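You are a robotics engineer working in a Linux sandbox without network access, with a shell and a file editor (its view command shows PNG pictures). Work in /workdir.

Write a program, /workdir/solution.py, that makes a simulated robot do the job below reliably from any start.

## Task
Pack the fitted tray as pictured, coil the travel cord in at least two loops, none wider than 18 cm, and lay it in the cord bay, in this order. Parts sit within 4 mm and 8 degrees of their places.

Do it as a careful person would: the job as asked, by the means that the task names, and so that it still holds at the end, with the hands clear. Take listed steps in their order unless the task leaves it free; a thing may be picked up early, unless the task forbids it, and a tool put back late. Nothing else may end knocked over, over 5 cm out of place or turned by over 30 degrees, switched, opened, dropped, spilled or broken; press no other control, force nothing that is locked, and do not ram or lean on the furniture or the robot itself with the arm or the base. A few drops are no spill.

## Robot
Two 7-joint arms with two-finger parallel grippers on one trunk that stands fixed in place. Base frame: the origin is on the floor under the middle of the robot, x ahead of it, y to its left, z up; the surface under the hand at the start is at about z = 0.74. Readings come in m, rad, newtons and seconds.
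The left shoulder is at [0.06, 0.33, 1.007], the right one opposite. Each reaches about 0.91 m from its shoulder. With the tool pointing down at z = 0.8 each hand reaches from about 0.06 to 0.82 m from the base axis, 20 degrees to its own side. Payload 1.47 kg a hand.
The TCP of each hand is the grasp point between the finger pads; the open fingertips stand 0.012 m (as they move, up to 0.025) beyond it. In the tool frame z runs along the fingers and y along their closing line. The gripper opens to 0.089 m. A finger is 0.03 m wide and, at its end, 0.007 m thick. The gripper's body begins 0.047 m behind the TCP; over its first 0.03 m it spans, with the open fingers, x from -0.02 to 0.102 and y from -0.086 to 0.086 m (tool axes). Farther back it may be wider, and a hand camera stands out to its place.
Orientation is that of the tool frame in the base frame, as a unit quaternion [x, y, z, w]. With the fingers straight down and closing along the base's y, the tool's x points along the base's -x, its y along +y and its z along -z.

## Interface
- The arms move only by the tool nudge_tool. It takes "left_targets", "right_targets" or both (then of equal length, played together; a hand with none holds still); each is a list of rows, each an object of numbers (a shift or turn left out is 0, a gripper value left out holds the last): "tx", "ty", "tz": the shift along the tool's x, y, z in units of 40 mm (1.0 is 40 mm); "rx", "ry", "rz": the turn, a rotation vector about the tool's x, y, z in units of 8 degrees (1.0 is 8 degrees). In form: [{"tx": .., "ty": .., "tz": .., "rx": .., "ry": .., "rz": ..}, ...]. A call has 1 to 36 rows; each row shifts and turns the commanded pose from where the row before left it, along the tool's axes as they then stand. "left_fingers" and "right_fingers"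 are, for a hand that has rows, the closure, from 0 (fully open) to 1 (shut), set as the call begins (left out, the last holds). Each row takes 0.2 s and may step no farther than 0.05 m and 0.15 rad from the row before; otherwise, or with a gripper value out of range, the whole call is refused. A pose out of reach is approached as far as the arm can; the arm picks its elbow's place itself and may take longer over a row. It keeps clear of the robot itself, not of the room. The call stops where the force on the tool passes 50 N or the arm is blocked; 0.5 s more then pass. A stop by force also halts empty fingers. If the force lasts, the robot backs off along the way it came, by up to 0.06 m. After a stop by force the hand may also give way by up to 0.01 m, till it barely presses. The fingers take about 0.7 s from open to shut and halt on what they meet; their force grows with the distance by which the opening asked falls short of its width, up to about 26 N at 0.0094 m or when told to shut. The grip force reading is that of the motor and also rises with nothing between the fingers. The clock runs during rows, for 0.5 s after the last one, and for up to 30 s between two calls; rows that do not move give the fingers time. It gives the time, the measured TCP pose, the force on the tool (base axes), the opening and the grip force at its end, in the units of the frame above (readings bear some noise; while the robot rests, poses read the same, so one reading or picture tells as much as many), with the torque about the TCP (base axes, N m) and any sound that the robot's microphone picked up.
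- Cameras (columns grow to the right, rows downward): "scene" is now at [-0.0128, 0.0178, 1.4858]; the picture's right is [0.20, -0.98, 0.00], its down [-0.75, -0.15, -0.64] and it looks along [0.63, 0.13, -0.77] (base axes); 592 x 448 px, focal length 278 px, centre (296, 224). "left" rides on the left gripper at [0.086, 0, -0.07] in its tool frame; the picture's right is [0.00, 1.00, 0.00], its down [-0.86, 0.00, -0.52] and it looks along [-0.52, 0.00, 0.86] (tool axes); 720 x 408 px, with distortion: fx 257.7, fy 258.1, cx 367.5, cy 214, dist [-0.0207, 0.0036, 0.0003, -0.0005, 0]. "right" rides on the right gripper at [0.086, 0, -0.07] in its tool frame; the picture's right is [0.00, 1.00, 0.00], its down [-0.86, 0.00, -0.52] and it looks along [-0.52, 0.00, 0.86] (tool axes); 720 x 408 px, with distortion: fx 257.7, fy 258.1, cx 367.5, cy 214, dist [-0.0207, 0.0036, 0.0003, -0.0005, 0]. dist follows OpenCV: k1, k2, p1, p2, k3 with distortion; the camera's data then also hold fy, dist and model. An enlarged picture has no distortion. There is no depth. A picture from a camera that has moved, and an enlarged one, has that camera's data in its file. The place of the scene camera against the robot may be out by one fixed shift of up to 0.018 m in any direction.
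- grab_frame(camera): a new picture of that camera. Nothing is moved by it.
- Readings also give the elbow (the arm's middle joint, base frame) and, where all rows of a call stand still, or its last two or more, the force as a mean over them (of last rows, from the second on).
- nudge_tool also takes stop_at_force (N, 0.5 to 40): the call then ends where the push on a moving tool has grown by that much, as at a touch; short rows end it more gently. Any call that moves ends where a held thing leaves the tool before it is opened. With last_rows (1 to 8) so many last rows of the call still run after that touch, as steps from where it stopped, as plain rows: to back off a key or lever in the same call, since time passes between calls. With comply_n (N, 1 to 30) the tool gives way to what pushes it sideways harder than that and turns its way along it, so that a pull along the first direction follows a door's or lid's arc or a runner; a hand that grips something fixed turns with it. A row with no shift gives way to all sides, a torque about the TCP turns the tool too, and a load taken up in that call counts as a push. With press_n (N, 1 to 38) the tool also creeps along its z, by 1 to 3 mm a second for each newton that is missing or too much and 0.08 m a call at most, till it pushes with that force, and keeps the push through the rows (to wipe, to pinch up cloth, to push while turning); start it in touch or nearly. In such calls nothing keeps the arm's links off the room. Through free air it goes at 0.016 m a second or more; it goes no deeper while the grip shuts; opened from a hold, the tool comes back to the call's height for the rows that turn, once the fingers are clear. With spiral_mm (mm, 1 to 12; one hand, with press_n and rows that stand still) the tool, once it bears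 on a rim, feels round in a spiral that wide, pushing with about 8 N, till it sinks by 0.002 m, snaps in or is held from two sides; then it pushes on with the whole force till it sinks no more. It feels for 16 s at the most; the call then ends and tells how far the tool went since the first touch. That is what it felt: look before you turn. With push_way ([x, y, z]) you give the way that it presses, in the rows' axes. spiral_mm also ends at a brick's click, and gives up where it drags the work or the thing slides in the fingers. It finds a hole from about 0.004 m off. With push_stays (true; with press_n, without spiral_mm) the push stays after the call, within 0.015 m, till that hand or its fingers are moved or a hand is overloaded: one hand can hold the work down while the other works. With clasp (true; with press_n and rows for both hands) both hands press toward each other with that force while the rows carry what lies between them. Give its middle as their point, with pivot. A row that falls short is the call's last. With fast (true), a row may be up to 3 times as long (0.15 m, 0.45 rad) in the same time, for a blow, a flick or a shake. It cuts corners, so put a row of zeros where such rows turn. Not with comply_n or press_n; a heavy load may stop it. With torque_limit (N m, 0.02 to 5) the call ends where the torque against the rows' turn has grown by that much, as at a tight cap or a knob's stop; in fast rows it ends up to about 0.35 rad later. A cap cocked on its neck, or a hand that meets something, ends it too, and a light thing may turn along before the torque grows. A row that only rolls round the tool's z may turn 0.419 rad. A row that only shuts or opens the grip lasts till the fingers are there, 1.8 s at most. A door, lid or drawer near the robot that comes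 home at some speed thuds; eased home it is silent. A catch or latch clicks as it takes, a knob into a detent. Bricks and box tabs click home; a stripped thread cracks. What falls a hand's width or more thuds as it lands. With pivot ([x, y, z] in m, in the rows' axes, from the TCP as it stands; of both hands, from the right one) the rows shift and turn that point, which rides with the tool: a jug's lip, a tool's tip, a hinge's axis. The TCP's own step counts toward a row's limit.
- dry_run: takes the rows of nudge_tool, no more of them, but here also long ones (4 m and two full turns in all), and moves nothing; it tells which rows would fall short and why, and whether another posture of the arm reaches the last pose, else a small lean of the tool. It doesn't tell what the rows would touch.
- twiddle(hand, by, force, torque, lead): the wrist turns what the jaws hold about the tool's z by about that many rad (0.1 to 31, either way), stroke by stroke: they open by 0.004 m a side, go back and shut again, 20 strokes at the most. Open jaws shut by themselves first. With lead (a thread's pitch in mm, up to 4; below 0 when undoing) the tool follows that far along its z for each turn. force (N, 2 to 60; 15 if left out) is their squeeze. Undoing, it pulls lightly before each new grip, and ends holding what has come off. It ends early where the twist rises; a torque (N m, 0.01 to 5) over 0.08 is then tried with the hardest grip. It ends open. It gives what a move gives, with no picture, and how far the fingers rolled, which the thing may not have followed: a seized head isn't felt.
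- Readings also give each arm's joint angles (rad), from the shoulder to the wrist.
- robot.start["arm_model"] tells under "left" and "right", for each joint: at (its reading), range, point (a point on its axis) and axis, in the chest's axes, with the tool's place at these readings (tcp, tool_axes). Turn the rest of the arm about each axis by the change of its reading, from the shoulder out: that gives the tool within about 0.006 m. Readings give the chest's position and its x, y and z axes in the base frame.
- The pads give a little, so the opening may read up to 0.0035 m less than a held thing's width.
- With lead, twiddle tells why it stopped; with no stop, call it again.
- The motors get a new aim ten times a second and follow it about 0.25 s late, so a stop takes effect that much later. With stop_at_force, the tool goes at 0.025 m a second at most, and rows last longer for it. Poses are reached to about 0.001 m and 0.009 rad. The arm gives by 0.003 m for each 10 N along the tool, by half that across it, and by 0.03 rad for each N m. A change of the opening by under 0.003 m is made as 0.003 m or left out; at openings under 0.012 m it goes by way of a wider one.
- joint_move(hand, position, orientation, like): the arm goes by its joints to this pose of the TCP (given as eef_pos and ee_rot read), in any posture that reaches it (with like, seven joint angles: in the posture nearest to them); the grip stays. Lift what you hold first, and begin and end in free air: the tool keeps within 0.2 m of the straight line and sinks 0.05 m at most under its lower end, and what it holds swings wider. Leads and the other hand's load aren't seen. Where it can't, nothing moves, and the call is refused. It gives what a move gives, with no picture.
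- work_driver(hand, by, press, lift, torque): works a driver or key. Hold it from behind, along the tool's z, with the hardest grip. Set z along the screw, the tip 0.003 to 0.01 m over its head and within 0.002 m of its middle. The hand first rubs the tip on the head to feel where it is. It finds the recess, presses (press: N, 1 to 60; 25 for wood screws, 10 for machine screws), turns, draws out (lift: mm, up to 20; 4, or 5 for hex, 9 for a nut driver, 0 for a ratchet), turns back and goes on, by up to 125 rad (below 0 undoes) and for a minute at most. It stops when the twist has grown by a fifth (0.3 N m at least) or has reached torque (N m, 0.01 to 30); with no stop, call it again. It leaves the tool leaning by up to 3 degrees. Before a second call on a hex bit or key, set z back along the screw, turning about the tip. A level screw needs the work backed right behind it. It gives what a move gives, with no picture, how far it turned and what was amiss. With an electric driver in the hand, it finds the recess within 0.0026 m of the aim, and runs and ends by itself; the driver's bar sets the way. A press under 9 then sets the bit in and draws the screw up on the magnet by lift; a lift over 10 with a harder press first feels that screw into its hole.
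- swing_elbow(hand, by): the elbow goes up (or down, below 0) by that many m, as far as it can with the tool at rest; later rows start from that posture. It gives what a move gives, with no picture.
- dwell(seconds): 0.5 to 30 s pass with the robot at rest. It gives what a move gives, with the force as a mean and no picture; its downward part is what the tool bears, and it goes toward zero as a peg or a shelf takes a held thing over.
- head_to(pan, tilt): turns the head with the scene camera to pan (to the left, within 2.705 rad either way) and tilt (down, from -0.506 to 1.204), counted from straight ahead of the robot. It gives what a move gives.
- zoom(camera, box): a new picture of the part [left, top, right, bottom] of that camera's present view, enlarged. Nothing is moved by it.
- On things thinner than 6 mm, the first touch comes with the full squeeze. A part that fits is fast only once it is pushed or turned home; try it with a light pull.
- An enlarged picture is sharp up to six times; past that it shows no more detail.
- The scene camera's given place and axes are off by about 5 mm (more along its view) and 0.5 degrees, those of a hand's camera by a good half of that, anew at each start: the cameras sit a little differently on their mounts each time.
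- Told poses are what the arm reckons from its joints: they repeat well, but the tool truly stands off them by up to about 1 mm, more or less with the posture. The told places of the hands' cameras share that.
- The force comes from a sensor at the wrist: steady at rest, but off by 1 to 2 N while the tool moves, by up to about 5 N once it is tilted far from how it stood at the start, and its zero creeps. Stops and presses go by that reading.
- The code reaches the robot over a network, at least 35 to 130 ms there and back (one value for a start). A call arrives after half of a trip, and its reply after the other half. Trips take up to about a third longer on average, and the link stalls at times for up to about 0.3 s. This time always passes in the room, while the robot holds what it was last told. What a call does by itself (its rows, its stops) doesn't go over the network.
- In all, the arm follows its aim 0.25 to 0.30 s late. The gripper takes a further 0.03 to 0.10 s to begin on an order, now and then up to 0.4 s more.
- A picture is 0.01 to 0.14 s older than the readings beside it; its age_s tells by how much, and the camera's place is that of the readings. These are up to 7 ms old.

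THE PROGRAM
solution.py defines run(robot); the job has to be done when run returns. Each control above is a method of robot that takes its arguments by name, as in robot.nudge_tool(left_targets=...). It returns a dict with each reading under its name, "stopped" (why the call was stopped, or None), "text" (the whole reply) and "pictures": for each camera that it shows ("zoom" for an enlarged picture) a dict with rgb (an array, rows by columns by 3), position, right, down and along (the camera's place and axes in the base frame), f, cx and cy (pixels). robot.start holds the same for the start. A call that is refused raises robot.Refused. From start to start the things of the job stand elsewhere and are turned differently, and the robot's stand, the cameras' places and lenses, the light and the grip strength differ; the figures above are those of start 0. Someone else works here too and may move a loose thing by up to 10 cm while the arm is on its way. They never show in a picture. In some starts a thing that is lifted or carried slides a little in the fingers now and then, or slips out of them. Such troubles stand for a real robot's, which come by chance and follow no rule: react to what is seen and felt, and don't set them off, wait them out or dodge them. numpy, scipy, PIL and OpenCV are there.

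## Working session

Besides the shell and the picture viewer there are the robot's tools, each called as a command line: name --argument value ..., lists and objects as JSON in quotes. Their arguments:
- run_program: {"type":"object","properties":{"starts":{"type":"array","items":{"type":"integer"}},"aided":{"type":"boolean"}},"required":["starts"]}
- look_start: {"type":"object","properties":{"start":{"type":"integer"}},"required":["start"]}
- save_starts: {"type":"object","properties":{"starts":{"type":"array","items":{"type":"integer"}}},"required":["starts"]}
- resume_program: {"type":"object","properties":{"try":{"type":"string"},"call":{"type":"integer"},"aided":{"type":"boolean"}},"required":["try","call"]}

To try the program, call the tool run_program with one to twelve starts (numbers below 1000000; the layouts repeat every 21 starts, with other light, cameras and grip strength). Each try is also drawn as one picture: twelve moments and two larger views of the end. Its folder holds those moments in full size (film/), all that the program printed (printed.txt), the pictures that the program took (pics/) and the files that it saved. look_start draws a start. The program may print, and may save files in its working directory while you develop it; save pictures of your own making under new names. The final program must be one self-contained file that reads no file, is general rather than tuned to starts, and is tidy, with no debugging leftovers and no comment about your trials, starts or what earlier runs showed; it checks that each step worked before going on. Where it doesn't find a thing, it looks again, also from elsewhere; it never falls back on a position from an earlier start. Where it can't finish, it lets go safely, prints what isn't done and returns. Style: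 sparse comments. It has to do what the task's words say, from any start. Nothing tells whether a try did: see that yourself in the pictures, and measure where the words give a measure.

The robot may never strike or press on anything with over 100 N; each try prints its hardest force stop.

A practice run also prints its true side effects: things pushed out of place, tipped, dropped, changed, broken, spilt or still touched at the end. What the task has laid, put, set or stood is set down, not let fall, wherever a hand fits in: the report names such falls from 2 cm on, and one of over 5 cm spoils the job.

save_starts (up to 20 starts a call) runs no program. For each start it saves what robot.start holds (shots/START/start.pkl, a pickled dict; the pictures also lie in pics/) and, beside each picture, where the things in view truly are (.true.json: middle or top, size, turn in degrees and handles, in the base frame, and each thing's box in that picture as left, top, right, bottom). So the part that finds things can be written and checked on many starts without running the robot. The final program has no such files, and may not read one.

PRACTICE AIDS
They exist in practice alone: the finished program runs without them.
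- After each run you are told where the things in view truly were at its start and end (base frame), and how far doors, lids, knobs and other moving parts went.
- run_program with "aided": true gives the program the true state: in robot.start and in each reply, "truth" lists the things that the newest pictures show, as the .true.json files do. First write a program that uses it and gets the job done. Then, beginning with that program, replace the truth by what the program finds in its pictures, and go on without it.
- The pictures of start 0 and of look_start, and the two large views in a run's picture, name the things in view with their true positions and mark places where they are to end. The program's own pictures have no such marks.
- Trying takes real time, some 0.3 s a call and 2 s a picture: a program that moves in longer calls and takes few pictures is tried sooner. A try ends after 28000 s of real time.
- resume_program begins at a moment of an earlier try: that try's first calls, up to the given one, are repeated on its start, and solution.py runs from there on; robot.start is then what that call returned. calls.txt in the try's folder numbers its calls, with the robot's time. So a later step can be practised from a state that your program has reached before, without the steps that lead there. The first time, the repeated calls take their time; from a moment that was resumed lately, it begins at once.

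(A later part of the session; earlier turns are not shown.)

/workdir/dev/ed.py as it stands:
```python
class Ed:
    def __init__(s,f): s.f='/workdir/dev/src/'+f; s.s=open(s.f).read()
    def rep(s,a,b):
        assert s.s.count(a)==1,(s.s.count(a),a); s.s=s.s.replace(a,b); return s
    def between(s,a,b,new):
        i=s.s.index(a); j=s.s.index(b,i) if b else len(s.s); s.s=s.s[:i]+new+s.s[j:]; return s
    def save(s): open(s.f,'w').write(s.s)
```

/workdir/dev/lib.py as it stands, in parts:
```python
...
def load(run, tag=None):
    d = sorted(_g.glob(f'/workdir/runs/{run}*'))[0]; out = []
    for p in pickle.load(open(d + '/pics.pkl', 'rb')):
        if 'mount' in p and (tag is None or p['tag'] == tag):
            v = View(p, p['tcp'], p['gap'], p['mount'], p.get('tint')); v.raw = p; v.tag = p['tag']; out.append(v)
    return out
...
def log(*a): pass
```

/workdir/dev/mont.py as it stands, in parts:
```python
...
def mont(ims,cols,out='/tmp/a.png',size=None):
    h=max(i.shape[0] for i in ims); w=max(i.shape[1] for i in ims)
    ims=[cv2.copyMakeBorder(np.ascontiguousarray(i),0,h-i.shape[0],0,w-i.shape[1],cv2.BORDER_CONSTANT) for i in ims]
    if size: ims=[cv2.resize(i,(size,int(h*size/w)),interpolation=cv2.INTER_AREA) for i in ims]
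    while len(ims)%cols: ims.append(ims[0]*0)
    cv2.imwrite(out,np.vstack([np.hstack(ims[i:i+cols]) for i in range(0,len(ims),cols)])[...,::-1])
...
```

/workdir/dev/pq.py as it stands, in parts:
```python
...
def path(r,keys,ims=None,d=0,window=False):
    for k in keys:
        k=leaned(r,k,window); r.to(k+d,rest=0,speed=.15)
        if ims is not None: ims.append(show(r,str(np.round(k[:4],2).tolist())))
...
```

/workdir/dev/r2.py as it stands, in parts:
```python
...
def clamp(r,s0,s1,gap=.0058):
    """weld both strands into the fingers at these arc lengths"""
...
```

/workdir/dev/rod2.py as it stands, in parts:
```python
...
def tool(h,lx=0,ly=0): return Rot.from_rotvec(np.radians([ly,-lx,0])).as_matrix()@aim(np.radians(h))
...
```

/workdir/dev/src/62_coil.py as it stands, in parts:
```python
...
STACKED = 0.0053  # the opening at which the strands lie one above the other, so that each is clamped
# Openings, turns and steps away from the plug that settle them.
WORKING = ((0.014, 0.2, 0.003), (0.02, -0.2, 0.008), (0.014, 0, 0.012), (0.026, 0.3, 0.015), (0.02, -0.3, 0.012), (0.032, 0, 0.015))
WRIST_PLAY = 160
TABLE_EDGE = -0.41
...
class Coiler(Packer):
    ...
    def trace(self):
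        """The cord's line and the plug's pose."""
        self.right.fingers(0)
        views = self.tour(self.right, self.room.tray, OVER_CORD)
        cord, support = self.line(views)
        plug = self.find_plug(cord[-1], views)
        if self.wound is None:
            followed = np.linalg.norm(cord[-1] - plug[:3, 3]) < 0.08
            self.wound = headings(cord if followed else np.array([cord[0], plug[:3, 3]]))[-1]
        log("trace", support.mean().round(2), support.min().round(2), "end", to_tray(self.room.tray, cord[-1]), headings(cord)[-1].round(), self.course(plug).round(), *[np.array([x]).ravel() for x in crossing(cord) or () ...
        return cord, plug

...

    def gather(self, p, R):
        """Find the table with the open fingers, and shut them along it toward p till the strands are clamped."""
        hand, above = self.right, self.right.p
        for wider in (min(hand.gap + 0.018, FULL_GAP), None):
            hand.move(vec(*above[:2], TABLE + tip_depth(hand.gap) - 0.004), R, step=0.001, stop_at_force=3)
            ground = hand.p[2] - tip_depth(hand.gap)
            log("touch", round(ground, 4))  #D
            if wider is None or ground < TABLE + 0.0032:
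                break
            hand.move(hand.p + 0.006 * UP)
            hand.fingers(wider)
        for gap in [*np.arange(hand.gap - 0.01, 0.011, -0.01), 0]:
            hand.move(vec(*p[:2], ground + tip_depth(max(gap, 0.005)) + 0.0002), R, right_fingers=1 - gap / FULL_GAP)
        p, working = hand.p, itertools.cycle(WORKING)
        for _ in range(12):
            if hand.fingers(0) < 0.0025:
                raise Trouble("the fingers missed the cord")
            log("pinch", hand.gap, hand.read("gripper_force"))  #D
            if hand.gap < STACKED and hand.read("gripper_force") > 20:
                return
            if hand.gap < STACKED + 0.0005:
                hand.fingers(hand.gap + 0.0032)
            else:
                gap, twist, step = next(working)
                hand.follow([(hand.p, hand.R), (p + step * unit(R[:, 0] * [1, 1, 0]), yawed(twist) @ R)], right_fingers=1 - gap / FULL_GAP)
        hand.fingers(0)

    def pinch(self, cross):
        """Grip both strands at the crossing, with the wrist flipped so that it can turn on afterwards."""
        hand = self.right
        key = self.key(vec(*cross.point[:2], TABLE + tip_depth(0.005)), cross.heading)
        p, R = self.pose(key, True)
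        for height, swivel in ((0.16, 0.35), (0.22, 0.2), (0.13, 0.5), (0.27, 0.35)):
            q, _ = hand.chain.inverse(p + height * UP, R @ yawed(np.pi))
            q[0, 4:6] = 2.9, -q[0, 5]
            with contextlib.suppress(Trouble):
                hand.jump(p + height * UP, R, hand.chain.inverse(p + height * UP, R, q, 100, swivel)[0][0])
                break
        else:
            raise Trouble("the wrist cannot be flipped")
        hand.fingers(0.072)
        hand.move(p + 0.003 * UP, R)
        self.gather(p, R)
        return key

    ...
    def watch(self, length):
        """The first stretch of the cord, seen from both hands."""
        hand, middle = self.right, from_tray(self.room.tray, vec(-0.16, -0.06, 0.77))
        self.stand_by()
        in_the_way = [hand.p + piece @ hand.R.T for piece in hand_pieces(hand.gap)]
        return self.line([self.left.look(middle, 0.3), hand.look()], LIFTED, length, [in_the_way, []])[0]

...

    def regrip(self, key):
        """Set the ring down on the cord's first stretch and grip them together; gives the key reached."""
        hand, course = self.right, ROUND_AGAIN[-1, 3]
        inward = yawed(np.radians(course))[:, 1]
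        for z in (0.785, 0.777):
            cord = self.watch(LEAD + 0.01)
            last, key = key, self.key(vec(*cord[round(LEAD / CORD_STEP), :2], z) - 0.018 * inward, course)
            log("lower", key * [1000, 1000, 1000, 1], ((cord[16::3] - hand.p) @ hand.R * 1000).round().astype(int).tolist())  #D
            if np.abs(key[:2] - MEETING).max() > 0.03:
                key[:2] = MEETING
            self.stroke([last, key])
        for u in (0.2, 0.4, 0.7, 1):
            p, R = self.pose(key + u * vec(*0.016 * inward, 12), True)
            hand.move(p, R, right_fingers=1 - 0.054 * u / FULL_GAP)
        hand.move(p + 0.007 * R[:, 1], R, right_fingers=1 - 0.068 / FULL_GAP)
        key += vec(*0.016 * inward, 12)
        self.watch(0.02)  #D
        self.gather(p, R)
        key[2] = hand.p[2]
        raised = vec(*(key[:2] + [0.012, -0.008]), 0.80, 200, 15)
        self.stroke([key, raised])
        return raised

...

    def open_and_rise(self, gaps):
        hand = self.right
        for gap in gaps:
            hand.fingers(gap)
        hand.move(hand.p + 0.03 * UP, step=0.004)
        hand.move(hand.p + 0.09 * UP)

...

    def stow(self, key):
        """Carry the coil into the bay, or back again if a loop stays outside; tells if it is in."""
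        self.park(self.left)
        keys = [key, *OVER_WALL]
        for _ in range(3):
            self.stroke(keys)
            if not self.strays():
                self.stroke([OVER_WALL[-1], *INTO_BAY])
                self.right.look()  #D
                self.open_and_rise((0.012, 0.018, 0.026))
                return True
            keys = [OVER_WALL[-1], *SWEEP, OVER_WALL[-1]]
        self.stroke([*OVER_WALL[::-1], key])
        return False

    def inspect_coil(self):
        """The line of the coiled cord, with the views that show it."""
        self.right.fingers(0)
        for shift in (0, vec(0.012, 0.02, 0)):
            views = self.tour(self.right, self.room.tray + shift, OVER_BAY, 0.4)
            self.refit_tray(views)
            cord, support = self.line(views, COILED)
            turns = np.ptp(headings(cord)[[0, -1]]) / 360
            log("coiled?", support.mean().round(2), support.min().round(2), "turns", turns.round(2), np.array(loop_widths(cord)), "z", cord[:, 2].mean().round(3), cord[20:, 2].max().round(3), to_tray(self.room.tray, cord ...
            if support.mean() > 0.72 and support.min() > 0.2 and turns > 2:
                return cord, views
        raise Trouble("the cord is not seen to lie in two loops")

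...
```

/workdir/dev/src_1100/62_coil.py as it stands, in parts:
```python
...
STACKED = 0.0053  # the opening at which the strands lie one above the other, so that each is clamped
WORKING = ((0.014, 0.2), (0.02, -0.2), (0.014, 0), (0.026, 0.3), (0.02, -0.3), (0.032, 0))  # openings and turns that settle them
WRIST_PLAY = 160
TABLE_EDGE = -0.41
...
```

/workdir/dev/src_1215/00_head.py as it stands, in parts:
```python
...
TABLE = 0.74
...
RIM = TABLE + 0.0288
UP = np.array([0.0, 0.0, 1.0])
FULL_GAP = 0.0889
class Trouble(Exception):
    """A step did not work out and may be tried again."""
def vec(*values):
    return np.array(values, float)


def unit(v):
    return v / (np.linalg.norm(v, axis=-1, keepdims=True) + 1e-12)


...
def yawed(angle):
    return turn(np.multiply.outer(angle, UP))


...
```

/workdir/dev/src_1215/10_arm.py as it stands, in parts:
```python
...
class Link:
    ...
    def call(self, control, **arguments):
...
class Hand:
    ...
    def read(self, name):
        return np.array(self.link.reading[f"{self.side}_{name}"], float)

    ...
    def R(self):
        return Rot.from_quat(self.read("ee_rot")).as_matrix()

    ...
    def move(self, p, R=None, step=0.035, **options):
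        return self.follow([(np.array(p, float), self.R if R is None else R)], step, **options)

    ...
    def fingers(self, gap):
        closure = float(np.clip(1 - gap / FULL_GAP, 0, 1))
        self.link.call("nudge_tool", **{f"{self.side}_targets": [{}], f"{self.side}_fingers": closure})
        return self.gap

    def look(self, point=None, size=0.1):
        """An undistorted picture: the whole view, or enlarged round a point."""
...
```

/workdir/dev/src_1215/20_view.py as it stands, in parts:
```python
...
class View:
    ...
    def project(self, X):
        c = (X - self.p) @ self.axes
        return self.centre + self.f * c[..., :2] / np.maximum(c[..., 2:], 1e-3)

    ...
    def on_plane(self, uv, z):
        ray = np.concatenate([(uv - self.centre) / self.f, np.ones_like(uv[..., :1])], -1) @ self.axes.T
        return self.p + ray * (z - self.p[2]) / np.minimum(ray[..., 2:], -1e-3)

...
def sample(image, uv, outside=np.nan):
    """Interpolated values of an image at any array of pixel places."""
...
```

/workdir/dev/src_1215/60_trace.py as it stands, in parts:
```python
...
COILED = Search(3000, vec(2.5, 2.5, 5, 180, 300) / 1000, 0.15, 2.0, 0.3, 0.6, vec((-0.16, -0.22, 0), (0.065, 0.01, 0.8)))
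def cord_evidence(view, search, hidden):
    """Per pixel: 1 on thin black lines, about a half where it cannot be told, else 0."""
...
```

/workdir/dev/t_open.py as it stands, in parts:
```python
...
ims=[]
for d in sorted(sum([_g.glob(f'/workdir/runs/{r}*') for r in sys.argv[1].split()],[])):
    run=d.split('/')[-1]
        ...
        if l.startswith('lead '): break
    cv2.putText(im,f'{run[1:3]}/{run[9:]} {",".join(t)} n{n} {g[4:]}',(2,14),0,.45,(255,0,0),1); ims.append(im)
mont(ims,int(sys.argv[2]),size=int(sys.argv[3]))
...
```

```bash
cd /workdir && cat > /tmp/e3.py <<'E'
import sys; sys.path.insert(0,'/workdir/dev')
from ed import Ed
e=Ed('62_coil.py')
e.between('# Openings, turns and steps away','WRIST_PLAY',
'WORKING = ((0.014, 0.2), (0.02, -0.2), (0.014, 0), (0.026, 0.3), (0.02, -0.3), (0.032, 0))  # openings and turns that settle them\n')
e.between('''        p, working = hand.p, itertools.cycle(WORKING)''','''    def pinch(''','''        p = hand.p
        for gap, twist in 2 * WORKING:
            if self.clamp():
                return
            gap, twist = (hand.gap + 0.0032, 0) if hand.gap < STACKED + 0.0005 else (gap, twist)
            hand.move(p, yawed(twist) @ R, right_fingers=1 - gap / FULL_GAP)
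        self.clamp()

''')
e.rep('''    def gather(self, p, R):''','''    def clamp(self):
        """Shut the fingers and let the strands settle; tells whether each of them is clamped."""
        hand = self.right
        if hand.fingers(0) < 0.0025:
            raise Trouble("the fingers missed the cord")
        for _ in range(3):
            log("pinch", hand.gap, hand.read("gripper_force"), _)  #D
            if hand.gap < STACKED and hand.read("gripper_force") > 17:
                return True
            if hand.gap > 0.0074:
                break
            hand.link.call("dwell", seconds=1.5)
        return False

    def gather(self, p, R):''')
e.rep('''        key += vec(*0.016 * inward, 12)
        self.watch(0.02)  #D
        self.gather(p, R)
''','''        key += vec(*0.016 * inward, 12)
        self.straddle()
        self.gather(p, R)
''')
e.rep('''    def regrip(self, key):''','''    def black_spots(self, z):
        """Where the right hand sees the cord, if it lies at this height: offsets along and across the fingers."""
        hand = self.right
        view = hand.look()
        ground = view.on_plane(np.argwhere(cord_evidence(view, COILED, []) > 0.75)[:, ::-1].astype(float), z) - hand.p
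        return ground @ unit(hand.R[:, 0] * [1, 1, 0]), ground @ unit(hand.R[:, 1] * [1, 1, 0])

    def straddle(self):
        """Bring the open fingers to either side of the strands below, short of the loops' far side."""
        hand = self.right
        along, across = self.black_spots(TABLE + 0.003)
        across = across[(np.abs(along + 0.007) < 0.005) & (np.abs(across + 0.008) < 0.04)]
        outer, inner = across.min(initial=-0.026) - 0.01, across.max(initial=0.003) + 0.009
        log("straddle", round(outer, 3), round(inner, 3))  #D
        hand.move(hand.p + (outer + inner) / 2 * hand.R[:, 1], right_fingers=max(1 - (inner - outer) / FULL_GAP, 0))
        hand.look()  #D

    def regrip(self, key):''')
e.between('''    def open_and_rise''','''    def stow(''','''    def let_go(self, gaps):
        """Open step by step and rise, till the fingers shut on nothing."""
        hand = self.right
        for gap in gaps:
            hand.fingers(gap)
        for gap in (max(hand.gap, 0.034), 0.075):
            hand.move(hand.p + 0.03 * UP, step=0.004)
            hand.fingers(gap)
        for _ in range(3):
            hand.move(hand.p + 0.04 * UP)
            if hand.fingers(0) < 0.002:
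                return
            log("TROUBLE still held", hand.gap)  #D
            hand.fingers(FULL_GAP)
        raise Trouble("the cord clings to the fingers")

    def strays(self):
        """Whether a strand hangs on the outer side of the fingers."""
        along, across = self.black_spots(RIM)
        log("strays", ((across < -0.03) & (np.hypot(along, across) < 0.16)).sum())  #D
        return ((across < -0.03) & (np.hypot(along, across) < 0.16)).sum() > 120

''')
e.s=e.s.replace('open_and_rise','let_go')
e.rep('''        self.right.fingers(0)
        for shift in (0, vec''','''        for shift in (0, vec''')
e.save()
E
python3 /tmp/e3.py; cat > dev/t_st.py <<'E'
import sys; sys.path.insert(0,'/workdir/dev')
from lib import *
import glob as _g
ims=[]
for d in sorted(sum([_g.glob(f'/workdir/runs/{r}*') for r in sys.argv[1].split()],[])):
    run=d.split('/')[-1]
    try: vs=load(run,'w')
    except Exception: continue
    vs=[v for v in vs if .045<v.gap<.075 and v.tcp[2]<.79]
    if not vs: continue
    v=vs[0]
    ex,ey=unit(v.tool[:,0]*[1,1,0]),unit(v.tool[:,1]*[1,1,0])
    g=v.on_plane(np.argwhere(cord_evidence(v, COILED, []) > 0.75)[:, ::-1].astype(float), TABLE+.003)-v.tcp
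    along,across=g@ex,g@ey
    m=(np.abs(along + 0.007) < 0.005) & (np.abs(across + 0.008) < 0.04); a=across[m]
    outer, inner = a.min(initial=-0.026) - 0.01, a.max(initial=0.003) + 0.009
    xs,ys=np.arange(.06,-.06,-.0007),np.arange(-.07,.08,.0007)
    P=vec(*v.tcp[:2],TABLE+.003)+xs[:,None,None]*ex+ys[None,:,None]*ey
    im=np.nan_to_num(sample(v.raw['rgb'].astype(np.float32),v.project(P))); im=(255*(im/255)**.75).astype(np.uint8).copy()
    px=lambda x,y:(int((y+.07)/.0007),int((.06-x)/.0007))
    for x,y in zip(along[m],a): im[px(x,y)[::-1]]=(255,255,0)
    cv2.rectangle(im,px(-.015,outer),px(.015,outer-.007),(255,0,0),1); cv2.rectangle(im,px(-.015,inner),px(.015,inner+.007),(255,0,0),1)
    cv2.putText(im,f'{run[1:3]}/{run[9:]}',(2,14),0,.45,(255,0,0),1); ims.append(im)
mont(ims,9,size=215)
E
python3 dev/t_st.py "051 055 056 057 058"
```

```text
(no output)
```

View /tmp/a.png

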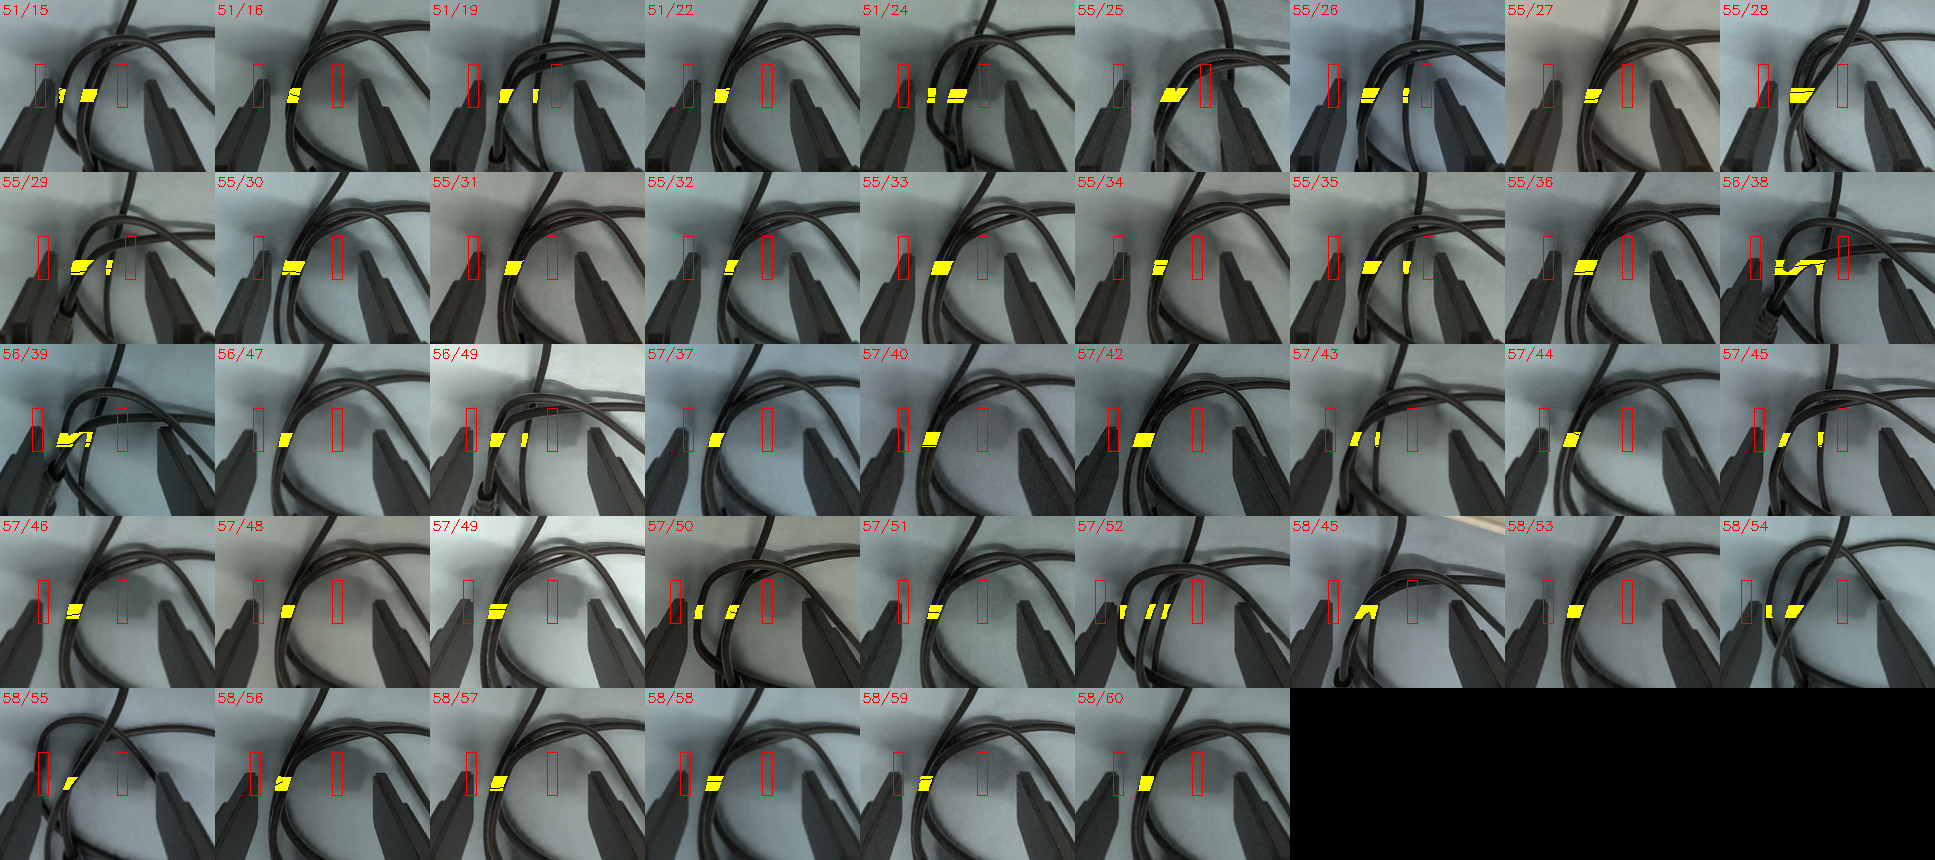

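```bash
cd /workdir && cat > /tmp/e4.py <<'E'
import sys; sys.path.insert(0,'/workdir/dev')
from ed import Ed
e=Ed('62_coil.py')
e.rep('''        across = across[(np.abs(along + 0.007) < 0.005) & (np.abs(across + 0.008) < 0.04)]
        outer, inner = across.min(initial=-0.026) - 0.01, across.max(initial=0.003) + 0.009
''','''        below = (np.abs(along) < 0.013) & (np.abs(across + 0.008) < 0.041)
        outer = across[below].min(initial=-0.026) - 0.01
        inner = across[below & (along < -0.002)].max(initial=0.003) + 0.009
''')
e.save()
E
python3 /tmp/e4.py; cat dev/e_all.py dev/mk.sh; grep -n "def truth" -A6 dev/shim.py; sh dev/mk.sh dev/e_all.py; python3 -m py_compile solution.py && cp -r dev/src dev/src_1330
```

```text
_run=run
def run(robot):
    import traceback
    global Coiler
    shim(robot); b=Coiler(robot); spy(b); C=Coiler; Coiler=lambda r: b; co=b.coil
    def coil(): keep(b); log('PACKED at call', NCALL[0]); co()
    b.coil=coil
    try: _run(robot)
    except Exception: print(traceback.format_exc()[-600:])
    finally: Coiler=C; dump(); keep(b)
#!/bin/sh
cd /workdir; cat dev/src/*.py dev/shim.py "$@" > solution.py; python3 -m py_compile solution.py
23:def truth(b, name):
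24-    t = b.link.reading.get('truth') or []; t = t['things'] if isinstance(t, dict) else t
25-    return next((x for x in t if x['name'] == TN[name]), None)
26-def spy(b):
27-    cf = b.confirm
28-    def confirm(name, views, *a):
29-        out = cf(name, views, *a); t = truth(b, name)
```

run_program --starts '[45,54,55,20,61,63,64,65,66,67,68,69]' --aided false

```text
start 45: the program ran to its end; ended at 1089 s after 583 calls; force stops 0; side effects: none; picture: runs/059_start45/film.png
truly, at the start (base frame, m): blue travel dryer middle [0.781, 0.403, 0.761], turned -92.0 degrees; diffuser bowl middle [0.731, -0.362, 0.768], turned 95.0 degrees; styling nozzle middle [0.595, -0.205, 0.767], turned -115.0 degrees; plug adapter middle [0.934, -0.312, 0.76], turned 179.0 degrees; heat spray middle [0.594, -0.291, 0.775], turned -167.0 degrees; round brush middle [0.814, -0.281, 0.755], turned -91.0 degrees; heat spray cap middle [0.565, -0.367, 0.752], turned 139.0 degrees; travel cord middle [0.561, 0.208, 0.743]; cord bay top [0.636, -0.038, 0.745], turned -90.0 degrees; travel dryer plug middle [0.515, -0.273, 0.748], turned -180.0 degrees; fitted tray middle [0.675, 0.06, 0.762], turned -90.0 degrees; lint filter middle [0.55, -0.49, 0.749], turned -90.0 degrees; motor carrier middle [0.65, -0.48, 0.752], turned -90.0 degrees
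truly, at the end (base frame, m): blue travel dryer middle [0.65, 0.147, 0.781], turned -90.0 degrees; diffuser bowl middle [0.692, 0.106, 0.773], turned 96.0 degrees; styling nozzle middle [0.769, 0.21, 0.772], turned -86.0 degrees; plug adapter middle [0.771, 0.144, 0.765], turned -89.0 degrees; heat spray middle [0.773, 0.087, 0.78], turned -110.0 degrees; round brush middle [0.77, -0.038, 0.761], turned -89.0 degrees; heat spray cap middle [0.773, 0.087, 0.807], turned 142.0 degrees; travel cord middle [0.644, -0.053, 0.761]; cord bay top [0.645, -0.042, 0.745], turned -89.0 degrees; lint filter middle [0.55, -0.49, 0.749], turned -90.0 degrees; filter cap middle [0.55, -0.58, 0.752], turned -90.0 degrees
Stopped because a strand still lies on the bay's wall. Not done: cord

start 54: the program ran to its end; ended at 839 s after 456 calls; force stops 0; side effects: none; picture: runs/059_start54/film.png
truly, at the start (base frame, m): blue travel dryer middle [0.731, 0.403, 0.761], turned -92.0 degrees; diffuser bowl middle [0.62, -0.274, 0.768], turned -87.0 degrees; styling nozzle middle [0.833, -0.231, 0.767], turned -122.0 degrees; plug adapter middle [0.457, -0.399, 0.76], turned 71.0 degrees; heat spray middle [0.573, -0.383, 0.775], turned 20.0 degrees; round brush middle [0.759, -0.227, 0.755], turned -92.0 degrees; heat spray cap middle [0.662, -0.194, 0.752], turned 82.0 degrees; travel cord middle [0.511, 0.208, 0.743]; cord bay top [0.586, -0.038, 0.745], turned -90.0 degrees; travel dryer plug middle [0.465, -0.273, 0.748], turned -180.0 degrees; fitted tray middle [0.625, 0.06, 0.762], turned -90.0 degrees; lint filter middle [0.5, -0.49, 0.749], turned -90.0 degrees; motor carrier middle [0.6, -0.48, 0.752], turned -90.0 degrees
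truly, at the end (base frame, m): blue travel dryer middle [0.598, 0.149, 0.781], turned -88.0 degrees; diffuser bowl middle [0.636, 0.109, 0.773], turned -84.0 degrees; styling nozzle middle [0.717, 0.211, 0.772], turned -90.0 degrees; plug adapter middle [0.717, 0.145, 0.765], turned 90.0 degrees; heat spray middle [0.717, 0.089, 0.78], turned 6.0 degrees; round brush middle [0.711, -0.035, 0.76], turned -90.0 degrees; heat spray cap middle [0.717, 0.089, 0.807], turned 98.0 degrees; travel cord middle [0.577, -0.045, 0.754]; cord bay top [0.586, -0.037, 0.745], turned -90.0 degrees; lint filter middle [0.5, -0.49, 0.749], turned -90.0 degrees; filter cap middle [0.5, -0.58, 0.752], turned -90.0 degrees; motor carrier middle [0.6, -0.48, 0.752], turned -90.0 degrees; fan rotor middle [0.6, -0.58, 0.753], turned -90.0 degrees
The tray is packed and the cord is coiled in its bay.

start 55: the program ran to its end; ended at 871 s after 441 calls; force stops 0; side effects: none; picture: runs/059_start55/film.png
truly, at the start (base frame, m): blue travel dryer middle [0.731, 0.453, 0.761], turned -92.0 degrees; diffuser bowl middle [0.659, -0.323, 0.768], turned 82.0 degrees; styling nozzle middle [0.655, -0.201, 0.767], turned -118.0 degrees; plug adapter middle [0.413, -0.319, 0.76], turned -8.0 degrees; heat spray middle [0.53, -0.355, 0.775], turned 98.0 degrees; round brush middle [0.738, -0.179, 0.755], turned -89.0 degrees; heat spray cap middle [0.845, -0.186, 0.752], turned -34.0 degrees; travel cord middle [0.511, 0.258, 0.743]; cord bay top [0.586, 0.012, 0.745], turned -90.0 degrees; travel dryer plug middle [0.465, -0.223, 0.748], turned -180.0 degrees; fitted tray middle [0.625, 0.11, 0.762], turned -90.0 degrees; lint filter middle [0.5, -0.44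, 0.749], turned -90.0 degrees; motor carrier middle [0.6, -0.43, 0.752], turned -90.0 degrees; filter cap middle [0.5, -0.53, 0.752], turned -90.0 degrees
truly, at the end (base frame, m): blue travel dryer middle [0.593, 0.199, 0.781], turned -91.0 degrees; diffuser bowl middle [0.631, 0.156, 0.773], turned 96.0 degrees; styling nozzle middle [0.713, 0.256, 0.772], turned -87.0 degrees; plug adapter middle [0.713, 0.192, 0.765], turned -91.0 degrees; heat spray middle [0.712, 0.135, 0.78], turned -142.0 degrees; round brush middle [0.706, 0.011, 0.761], turned -91.0 degrees; heat spray cap middle [0.712, 0.135, 0.807], turned -20.0 degrees; travel cord middle [0.569, -0.001, 0.754]; cord bay top [0.58, 0.01, 0.745], turned -91.0 degrees; lint filter middle [0.5, -0.44, 0.749], turned -90.0 degrees; filter cap middle [0.5, -0.53, 0.752], turned -90.0 degrees; motor carrier middle [0.6, -0.43, 0.752], turned -90.0 degrees; fan rotor middle [0.6, -0.53, 0.753], turned -90.0 degrees
the adapter slipped out of the fingers
The tray is packed and the cord is coiled in its bay.

start 20: the program ran to its end; ended at 1057 s after 562 calls; force stops 0; side effects: none; picture: runs/059_start20/film.png
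truly, at the start (base frame, m): blue travel dryer middle [0.731, 0.403, 0.761], turned -92.0 degrees; diffuser bowl middle [0.575, -0.233, 0.768], turned 94.0 degrees; styling nozzle middle [0.549, -0.398, 0.767], turned -1.0 degrees; plug adapter middle [0.762, -0.282, 0.76], turned 41.0 degrees; heat spray middle [0.89, -0.344, 0.775], turned 1.0 degrees; round brush middle [0.682, -0.239, 0.755], turned -82.0 degrees; heat spray cap middle [0.632, -0.361, 0.752], turned -167.0 degrees; travel cord middle [0.511, 0.208, 0.743]; cord bay top [0.586, -0.038, 0.745], turned -90.0 degrees; travel dryer plug middle [0.465, -0.273, 0.748], turned -180.0 degrees; lint filter middle [0.5, -0.49, 0.749], turned -90.0 degrees; fitted tray middle [0.625, 0.06, 0.762], turned -90.0 degrees; motor carrier middle [0.6, -0.48, 0.752], turned -90.0 degrees
truly, at the end (base frame, m): blue travel dryer middle [0.594, 0.149, 0.781], turned -91.0 degrees; diffuser bowl middle [0.634, 0.105, 0.773], turned 97.0 degrees; styling nozzle middle [0.714, 0.208, 0.772], turned 90.0 degrees; plug adapter middle [0.714, 0.142, 0.765], turned 90.0 degrees; heat spray middle [0.714, 0.085, 0.78], turned 89.0 degrees; round brush middle [0.709, -0.039, 0.761], turned -90.0 degrees; heat spray cap middle [0.714, 0.085, 0.807], turned -167.0 degrees; travel cord middle [0.571, -0.049, 0.753]; cord bay top [0.583, -0.039, 0.745], turned -91.0 degrees; lint filter middle [0.5, -0.49, 0.749], turned -90.0 degrees; filter cap middle [0.5, -0.58, 0.752], turned -90.0 degrees; motor carrier middle [0.6, -0.48, 0.752], turned -90.0 degrees; fan rotor middle [0.6, -0.58, 0.753], turned -90.0 degrees
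the grip on the adapter is wrong
the plug is nowhere to be seen
The tray is packed and the cord is coiled in its bay.

start 61: the program ran to its end; ended at 1017 s after 551 calls; force stops 0; side effects: none; picture: runs/059_start61/film.png
truly, at the start (base frame, m): blue travel dryer middle [0.781, 0.403, 0.761], turned -92.0 degrees; diffuser bowl middle [0.713, -0.306, 0.768], turned -70.0 degrees; styling nozzle middle [0.658, -0.204, 0.767], turned -78.0 degrees; plug adapter middle [0.882, -0.173, 0.76], turned -19.0 degrees; heat spray middle [0.595, -0.349, 0.775], turned 21.0 degrees; round brush middle [0.83, -0.288, 0.755], turned -105.0 degrees; heat spray cap middle [0.754, -0.433, 0.752], turned 81.0 degrees; travel cord middle [0.561, 0.207, 0.743]; cord bay top [0.636, -0.038, 0.745], turned -90.0 degrees; travel dryer plug middle [0.514, -0.273, 0.748], turned -180.0 degrees; lint filter middle [0.55, -0.49, 0.749], turned -90.0 degrees; motor carrier middle [0.65, -0.48, 0.752], turned -90.0 degrees; mica sleeve middle [0.75, -0.49, 0.771], turned -90.0 degrees; filter cap middle [0.55, -0.58, 0.752], turned -90.0 degrees; fan rotor middle [0.65, -0.58, 0.753], turned -90.0 degrees; heater coil middle [0.75, -0.58, 0.769], turned -90.0 degrees
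truly, at the end (base frame, m): blue travel dryer middle [0.646, 0.149, 0.781], turned -89.0 degrees; diffuser bowl middle [0.685, 0.108, 0.773], turned -56.0 degrees; styling nozzle middle [0.766, 0.21, 0.772], turned -91.0 degrees; plug adapter middle [0.766, 0.144, 0.765], turned 90.0 degrees; heat spray middle [0.765, 0.086, 0.78], turned 22.0 degrees; round brush middle [0.759, -0.036, 0.761], turned -91.0 degrees; heat spray cap middle [0.765, 0.086, 0.807], turned 79.0 degrees; travel cord middle [0.622, -0.053, 0.754]; cord bay top [0.634, -0.038, 0.745], turned -91.0 degrees; lint filter middle [0.55, -0.49, 0.749], turned -90.0 degrees; filter cap middle [0.55, -0.58, 0.752], turned -90.0 degrees
the adapter has been moved
The tray is packed and the cord is coiled in its bay.

start 63: the program ran to its end; ended at 900 s after 479 calls; force stops 0; side effects: none; picture: runs/059_start63/film.png
truly, at the start (base frame, m): blue travel dryer middle [0.731, 0.453, 0.761], turned -92.0 degrees; diffuser bowl middle [0.6, -0.26, 0.768], turned -70.0 degrees; styling nozzle middle [0.854, -0.149, 0.767], turned 129.0 degrees; plug adapter middle [0.645, -0.136, 0.76], turned -63.0 degrees; heat spray middle [0.748, -0.352, 0.775], turned 129.0 degrees; round brush middle [0.758, -0.195, 0.755], turned -85.0 degrees; heat spray cap middle [0.511, -0.308, 0.752], turned -66.0 degrees; travel cord middle [0.511, 0.258, 0.743]; cord bay top [0.586, 0.012, 0.745], turned -90.0 degrees; travel dryer plug middle [0.465, -0.223, 0.748], turned -180.0 degrees; lint filter middle [0.5, -0.44, 0.749], turned -90.0 degrees; motor carrier middle [0.6, -0.43, 0.752], turned -90.0 degrees; fitted tray middle [0.625, 0.11, 0.762], turned -90.0 degrees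; filter cap middle [0.5, -0.53, 0.752], turned -90.0 degrees
truly, at the end (base frame, m): blue travel dryer middle [0.596, 0.2, 0.781], turned -89.0 degrees; diffuser bowl middle [0.636, 0.159, 0.773], turned -54.0 degrees; styling nozzle middle [0.716, 0.259, 0.772], turned 90.0 degrees; plug adapter middle [0.716, 0.195, 0.765], turned -90.0 degrees; heat spray middle [0.716, 0.138, 0.78], turned -156.0 degrees; round brush middle [0.711, 0.015, 0.761], turned -91.0 degrees; heat spray cap middle [0.716, 0.138, 0.807], turned -50.0 degrees; travel cord middle [0.574, -0.02, 0.769]; cord bay top [0.586, 0.012, 0.745], turned -90.0 degrees; lint filter middle [0.5, -0.44, 0.749], turned -90.0 degrees; filter cap middle [0.5, -0.53, 0.752], turned -90.0 degrees; motor carrier middle [0.6, -0.43, 0.752], turned -90.0 degrees; fan rotor middle [0.6, -0.53, 0.753], turned -90.0 degrees
Stopped because the cord is not seen to lie in two loops. Not done: cord

start 64: the program ran to its end; ended at 802 s after 416 calls; force stops 0; side effects: none; picture: runs/059_start64/film.png
truly, at the start (base frame, m): blue travel dryer middle [0.731, 0.453, 0.761], turned -92.0 degrees; diffuser bowl middle [0.622, -0.186, 0.768], turned -131.0 degrees; styling nozzle middle [0.857, -0.168, 0.767], turned 81.0 degrees; plug adapter middle [0.474, -0.304, 0.76], turned -165.0 degrees; heat spray middle [0.68, -0.355, 0.775], turned -170.0 degrees; round brush middle [0.755, -0.218, 0.755], turned -90.0 degrees; heat spray cap middle [0.633, -0.273, 0.752], turned 91.0 degrees; travel cord middle [0.511, 0.258, 0.743]; cord bay top [0.586, 0.012, 0.745], turned -90.0 degrees; fitted tray middle [0.625, 0.11, 0.762], turned -90.0 degrees; filter cap middle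 [0.5, -0.53, 0.752], turned -90.0 degrees; lint filter middle [0.5, -0.44, 0.749], turned -90.0 degrees; outlet grille middle [0.495, -0.85, 0.749], turned -90.0 degrees; fan rotor middle [0.6, -0.53, 0.753], turned -90.0 degrees; fan motor middle [0.59, -0.85, 0.771], turned -90.0 degrees; motor carrier middle [0.6, -0.43, 0.752], turned -90.0 degrees
truly, at the end (base frame, m): blue travel dryer middle [0.597, 0.198, 0.781], turned -88.0 degrees; diffuser bowl middle [0.636, 0.158, 0.773], turned -116.0 degrees; styling nozzle middle [0.715, 0.259, 0.772], turned 89.0 degrees; plug adapter middle [0.715, 0.194, 0.765], turned -89.0 degrees; heat spray middle [0.715, 0.138, 0.78], turned -140.0 degrees; round brush middle [0.713, 0.012, 0.761], turned -90.0 degrees; heat spray cap middle [0.715, 0.138, 0.807], turned 121.0 degrees; travel cord middle [0.578, 0.005, 0.755]; cord bay top [0.586, 0.012, 0.745], turned -90.0 degrees; lint filter middle [0.5, -0.44, 0.749], turned -90.0 degrees; filter cap middle [0.5, -0.53, 0.752], turned -90.0 degrees; motor carrier middle [0.6, -0.43, 0.752], turned -90.0 degrees; fan rotor middle [0.6, -0.53, 0.753], turned -90.0 degrees
The tray is packed and the cord is coiled in its bay.

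start 65: the program ran to its end; ended at 759 s after 419 calls; force stops 0; side effects: none; picture: runs/059_start65/film.png
truly, at the start (base frame, m): blue travel dryer middle [0.731, 0.403, 0.761], turned -92.0 degrees; diffuser bowl middle [0.557, -0.265, 0.768], turned -88.0 degrees; styling nozzle middle [0.661, -0.195, 0.767], turned -99.0 degrees; plug adapter middle [0.889, -0.184, 0.76], turned 78.0 degrees; heat spray middle [0.707, -0.405, 0.775], turned -59.0 degrees; round brush middle [0.737, -0.246, 0.755], turned -88.0 degrees; heat spray cap middle [0.797, -0.196, 0.752], turned 58.0 degrees; travel cord middle [0.511, 0.208, 0.743]; cord bay top [0.586, -0.038, 0.745], turned -90.0 degrees; fitted tray middle [0.625, 0.06, 0.762], turned -90.0 degrees; travel dryer plug middle [0.465, -0.273, 0.748], turned -180.0 degrees; lint filter middle [0.5, -0.49, 0.749], turned -90.0 degrees; packing leaflet middle [0.877, 0.083, 0.873], turned -89.0 degrees
truly, at the end (base frame, m): blue travel dryer middle [0.598, 0.147, 0.781], turned -89.0 degrees; diffuser bowl middle [0.636, 0.106, 0.773], turned -88.0 degrees; styling nozzle middle [0.716, 0.207, 0.772], turned -89.0 degrees; plug adapter middle [0.716, 0.143, 0.765], turned 90.0 degrees; heat spray middle [0.716, 0.086, 0.78], turned 4.0 degrees; round brush middle [0.711, -0.037, 0.761], turned -90.0 degrees; heat spray cap middle [0.716, 0.086, 0.807], turned 87.0 degrees; travel cord middle [0.577, -0.05, 0.755]; cord bay top [0.586, -0.04, 0.745], turned -90.0 degrees; lint filter middle [0.5, -0.49, 0.749], turned -90.0 degrees; filter cap middle [0.5, -0.58, 0.752], turned -90.0 degrees; motor carrier middle [0.6, -0.48, 0.752], turned -90.0 degrees; fan rotor middle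 [0.6, -0.58, 0.753], turned -90.0 degrees
The tray is packed and the cord is coiled in its bay.

start 66: the program ran to its end; ended at 901 s after 501 calls; force stops 0; side effects: none; picture: runs/059_start66/film.png
truly, at the start (base frame, m): blue travel dryer middle [0.781, 0.403, 0.761], turned -92.0 degrees; diffuser bowl middle [0.731, -0.362, 0.768], turned 95.0 degrees; styling nozzle middle [0.595, -0.205, 0.767], turned -115.0 degrees; plug adapter middle [0.934, -0.312, 0.76], turned 179.0 degrees; heat spray middle [0.594, -0.291, 0.775], turned -167.0 degrees; round brush middle [0.814, -0.281, 0.755], turned -91.0 degrees; heat spray cap middle [0.565, -0.367, 0.752], turned 139.0 degrees; travel cord middle [0.561, 0.208, 0.743]; cord bay top [0.636, -0.038, 0.745], turned -90.0 degrees; travel dryer plug middle [0.515, -0.273, 0.748], turned -180.0 degrees; fitted tray middle [0.675, 0.06, 0.762], turned -90.0 degrees; lint filter middle [0.55, -0.49, 0.749], turned -90.0 degrees; motor carrier middle [0.65, -0.48, 0.752], turned -90.0 degrees
truly, at the end (base frame, m): blue travel dryer middle [0.646, 0.148, 0.781], turned -90.0 degrees; diffuser bowl middle [0.685, 0.105, 0.773], turned 94.0 degrees; styling nozzle middle [0.765, 0.208, 0.772], turned -90.0 degrees; plug adapter middle [0.766, 0.142, 0.765], turned -90.0 degrees; heat spray middle [0.766, 0.085, 0.78], turned -135.0 degrees; round brush middle [0.762, -0.04, 0.761], turned -89.0 degrees; heat spray cap middle [0.766, 0.085, 0.807], turned 140.0 degrees; travel cord middle [0.625, -0.049, 0.759]; cord bay top [0.636, -0.04, 0.745], turned -90.0 degrees; lint filter middle [0.55, -0.49, 0.749], turned -90.0 degrees; filter cap middle [0.55, -0.58, 0.752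], turned -90.0 degrees
The tray is packed and the cord is coiled in its bay.

start 67: the program ran to its end; ended at 1046 s after 569 calls; force stops 0; side effects: none; picture: runs/059_start67/film.png
truly, at the start (base frame, m): blue travel dryer middle [0.781, 0.403, 0.761], turned -92.0 degrees; diffuser bowl middle [0.88, -0.361, 0.768], turned -34.0 degrees; styling nozzle middle [0.568, -0.386, 0.767], turned -30.0 degrees; plug adapter middle [0.682, -0.306, 0.76], turned -17.0 degrees; heat spray middle [0.744, -0.415, 0.775], turned -62.0 degrees; round brush middle [0.748, -0.27, 0.755], turned -91.0 degrees; heat spray cap middle [0.588, -0.256, 0.752], turned -99.0 degrees; travel cord middle [0.561, 0.208, 0.743]; cord bay top [0.636, -0.038, 0.745], turned -90.0 degrees; travel dryer plug middle [0.515, -0.273, 0.748], turned -180.0 degrees; motor carrier middle [0.65, -0.48, 0.752], turned -90.0 degrees; lint filter middle [0.55, -0.49, 0.749], turned -90.0 degrees; mica sleeve middle [0.75, -0.49, 0.771], turned -90.0 degrees; filter cap middle [0.55, -0.58, 0.752], turned -90.0 degrees; fan rotor middle [0.65, -0.58, 0.753], turned -90.0 degrees; heater coil middle [0.75, -0.58, 0.769], turned -90.0 degrees
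truly, at the end (base frame, m): blue travel dryer middle [0.649, 0.151, 0.781], turned -89.0 degrees; diffuser bowl middle [0.688, 0.11, 0.773], turned -4.0 degrees; styling nozzle middle [0.766, 0.213, 0.772], turned -100.0 degrees; plug adapter middle [0.767, 0.148, 0.765], turned -90.0 degrees; heat spray middle [0.768, 0.09, 0.78], turned -60.0 degrees; round brush middle [0.762, -0.033, 0.76], turned -90.0 degrees; heat spray cap middle [0.768, 0.09, 0.807], turned -64.0 degrees; travel cord middle [0.631, -0.04, 0.755]; cord bay top [0.638, -0.036, 0.745], turned -90.0 degrees; lint filter middle [0.55, -0.49, 0.749], turned -90.0 degrees; filter cap middle [0.55, -0.58, 0.752], turned -90.0 degrees
the adapter has been moved
the adapter slipped out of the fingers
the brush had to be put back
The tray is packed and the cord is coiled in its bay.

start 68: the program ran to its end; ended at 825 s after 457 calls; force stops 0; side effects: none; picture: runs/059_start68/film.png
truly, at the start (base frame, m): blue travel dryer middle [0.781, 0.403, 0.761], turned -92.0 degrees; diffuser bowl middle [0.768, -0.321, 0.768], turned 85.0 degrees; styling nozzle middle [0.672, -0.244, 0.767], turned -92.0 degrees; plug adapter middle [0.589, -0.185, 0.76], turned -22.0 degrees; heat spray middle [0.655, -0.326, 0.775], turned 130.0 degrees; round brush middle [0.869, -0.266, 0.755], turned -75.0 degrees; heat spray cap middle [0.419, -0.399, 0.752], turned -164.0 degrees; travel cord middle [0.561, 0.207, 0.743]; cord bay top [0.636, -0.038, 0.745], turned -90.0 degrees; travel dryer plug middle [0.514, -0.273, 0.748], turned -180.0 degrees; lint filter middle [0.55, -0.49, 0.749], turned -90.0 degrees; motor carrier middle [0.65, -0.48, 0.752], turned -90.0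 degrees; filter cap middle [0.55, -0.58, 0.752], turned -90.0 degrees; fitted tray middle [0.675, 0.06, 0.762], turned -90.0 degrees; mica sleeve middle [0.75, -0.49, 0.771], turned -90.0 degrees; fan rotor middle [0.65, -0.58, 0.753], turned -90.0 degrees
truly, at the end (base frame, m): blue travel dryer middle [0.645, 0.149, 0.781], turned -88.0 degrees; diffuser bowl middle [0.684, 0.109, 0.773], turned 100.0 degrees; styling nozzle middle [0.765, 0.209, 0.772], turned -90.0 degrees; plug adapter middle [0.763, 0.145, 0.765], turned -90.0 degrees; heat spray middle [0.764, 0.087, 0.78], turned 145.0 degrees; round brush middle [0.76, -0.035, 0.761], turned -90.0 degrees; heat spray cap middle [0.764, 0.087, 0.807], turned -134.0 degrees; travel cord middle [0.625, -0.042, 0.753]; cord bay top [0.634, -0.038, 0.745], turned -90.0 degrees; lint filter middle [0.55, -0.49, 0.749], turned -90.0 degrees; filter cap middle [0.55, -0.58, 0.752], turned -90.0 degrees
The tray is packed and the cord is coiled in its bay.

start 69: the program ran to its end; ended at 865 s after 464 calls; force stops 0; side effects: none; picture: runs/059_start69/film.png
truly, at the start (base frame, m): blue travel dryer middle [0.731, 0.453, 0.761], turned -92.0 degrees; diffuser bowl middle [0.549, -0.151, 0.768], turned -70.0 degrees; styling nozzle middle [0.921, -0.183, 0.767], turned -130.0 degrees; plug adapter middle [0.396, -0.276, 0.76], turned 6.0 degrees; heat spray middle [0.603, -0.252, 0.775], turned 179.0 degrees; round brush middle [0.754, -0.233, 0.755], turned -89.0 degrees; heat spray cap middle [0.623, -0.361, 0.752], turned -149.0 degrees; travel cord middle [0.511, 0.258, 0.743]; cord bay top [0.586, 0.012, 0.745], turned -90.0 degrees; travel dryer plug middle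 [0.465, -0.223, 0.748], turned -180.0 degrees; motor carrier middle [0.6, -0.43, 0.752], turned -90.0 degrees; lint filter middle [0.5, -0.44, 0.749], turned -90.0 degrees; mica sleeve middle [0.7, -0.44, 0.771], turned -90.0 degrees; fitted tray middle [0.625, 0.11, 0.762], turned -90.0 degrees; fan rotor middle [0.6, -0.53, 0.753], turned -90.0 degrees; filter cap middle [0.5, -0.53, 0.752], turned -90.0 degrees
truly, at the end (base frame, m): blue travel dryer middle [0.597, 0.196, 0.781], turned -88.0 degrees; diffuser bowl middle [0.636, 0.156, 0.773], turned -70.0 degrees; styling nozzle middle [0.716, 0.259, 0.772], turned -91.0 degrees; plug adapter middle [0.716, 0.193, 0.765], turned 90.0 degrees; heat spray middle [0.716, 0.136, 0.78], turned 163.0 degrees; round brush middle [0.711, 0.011, 0.76], turned -91.0 degrees; heat spray cap middle [0.716, 0.136, 0.807], turned -153.0 degrees; travel cord middle [0.579, 0.002, 0.755]; cord bay top [0.586, 0.011, 0.745], turned -90.0 degrees; lint filter middle [0.5, -0.44, 0.749], turned -90.0 degrees; filter cap middle [0.5, -0.53, 0.752], turned -90.0 degrees; motor carrier middle [0.6, -0.43, 0.752], turned -90.0 degrees; fan rotor middle [0.6, -0.53, 0.753], turned -90.0 degrees
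the grip on the cap is wrong
The tray is packed and the cord is coiled in its bay.
```

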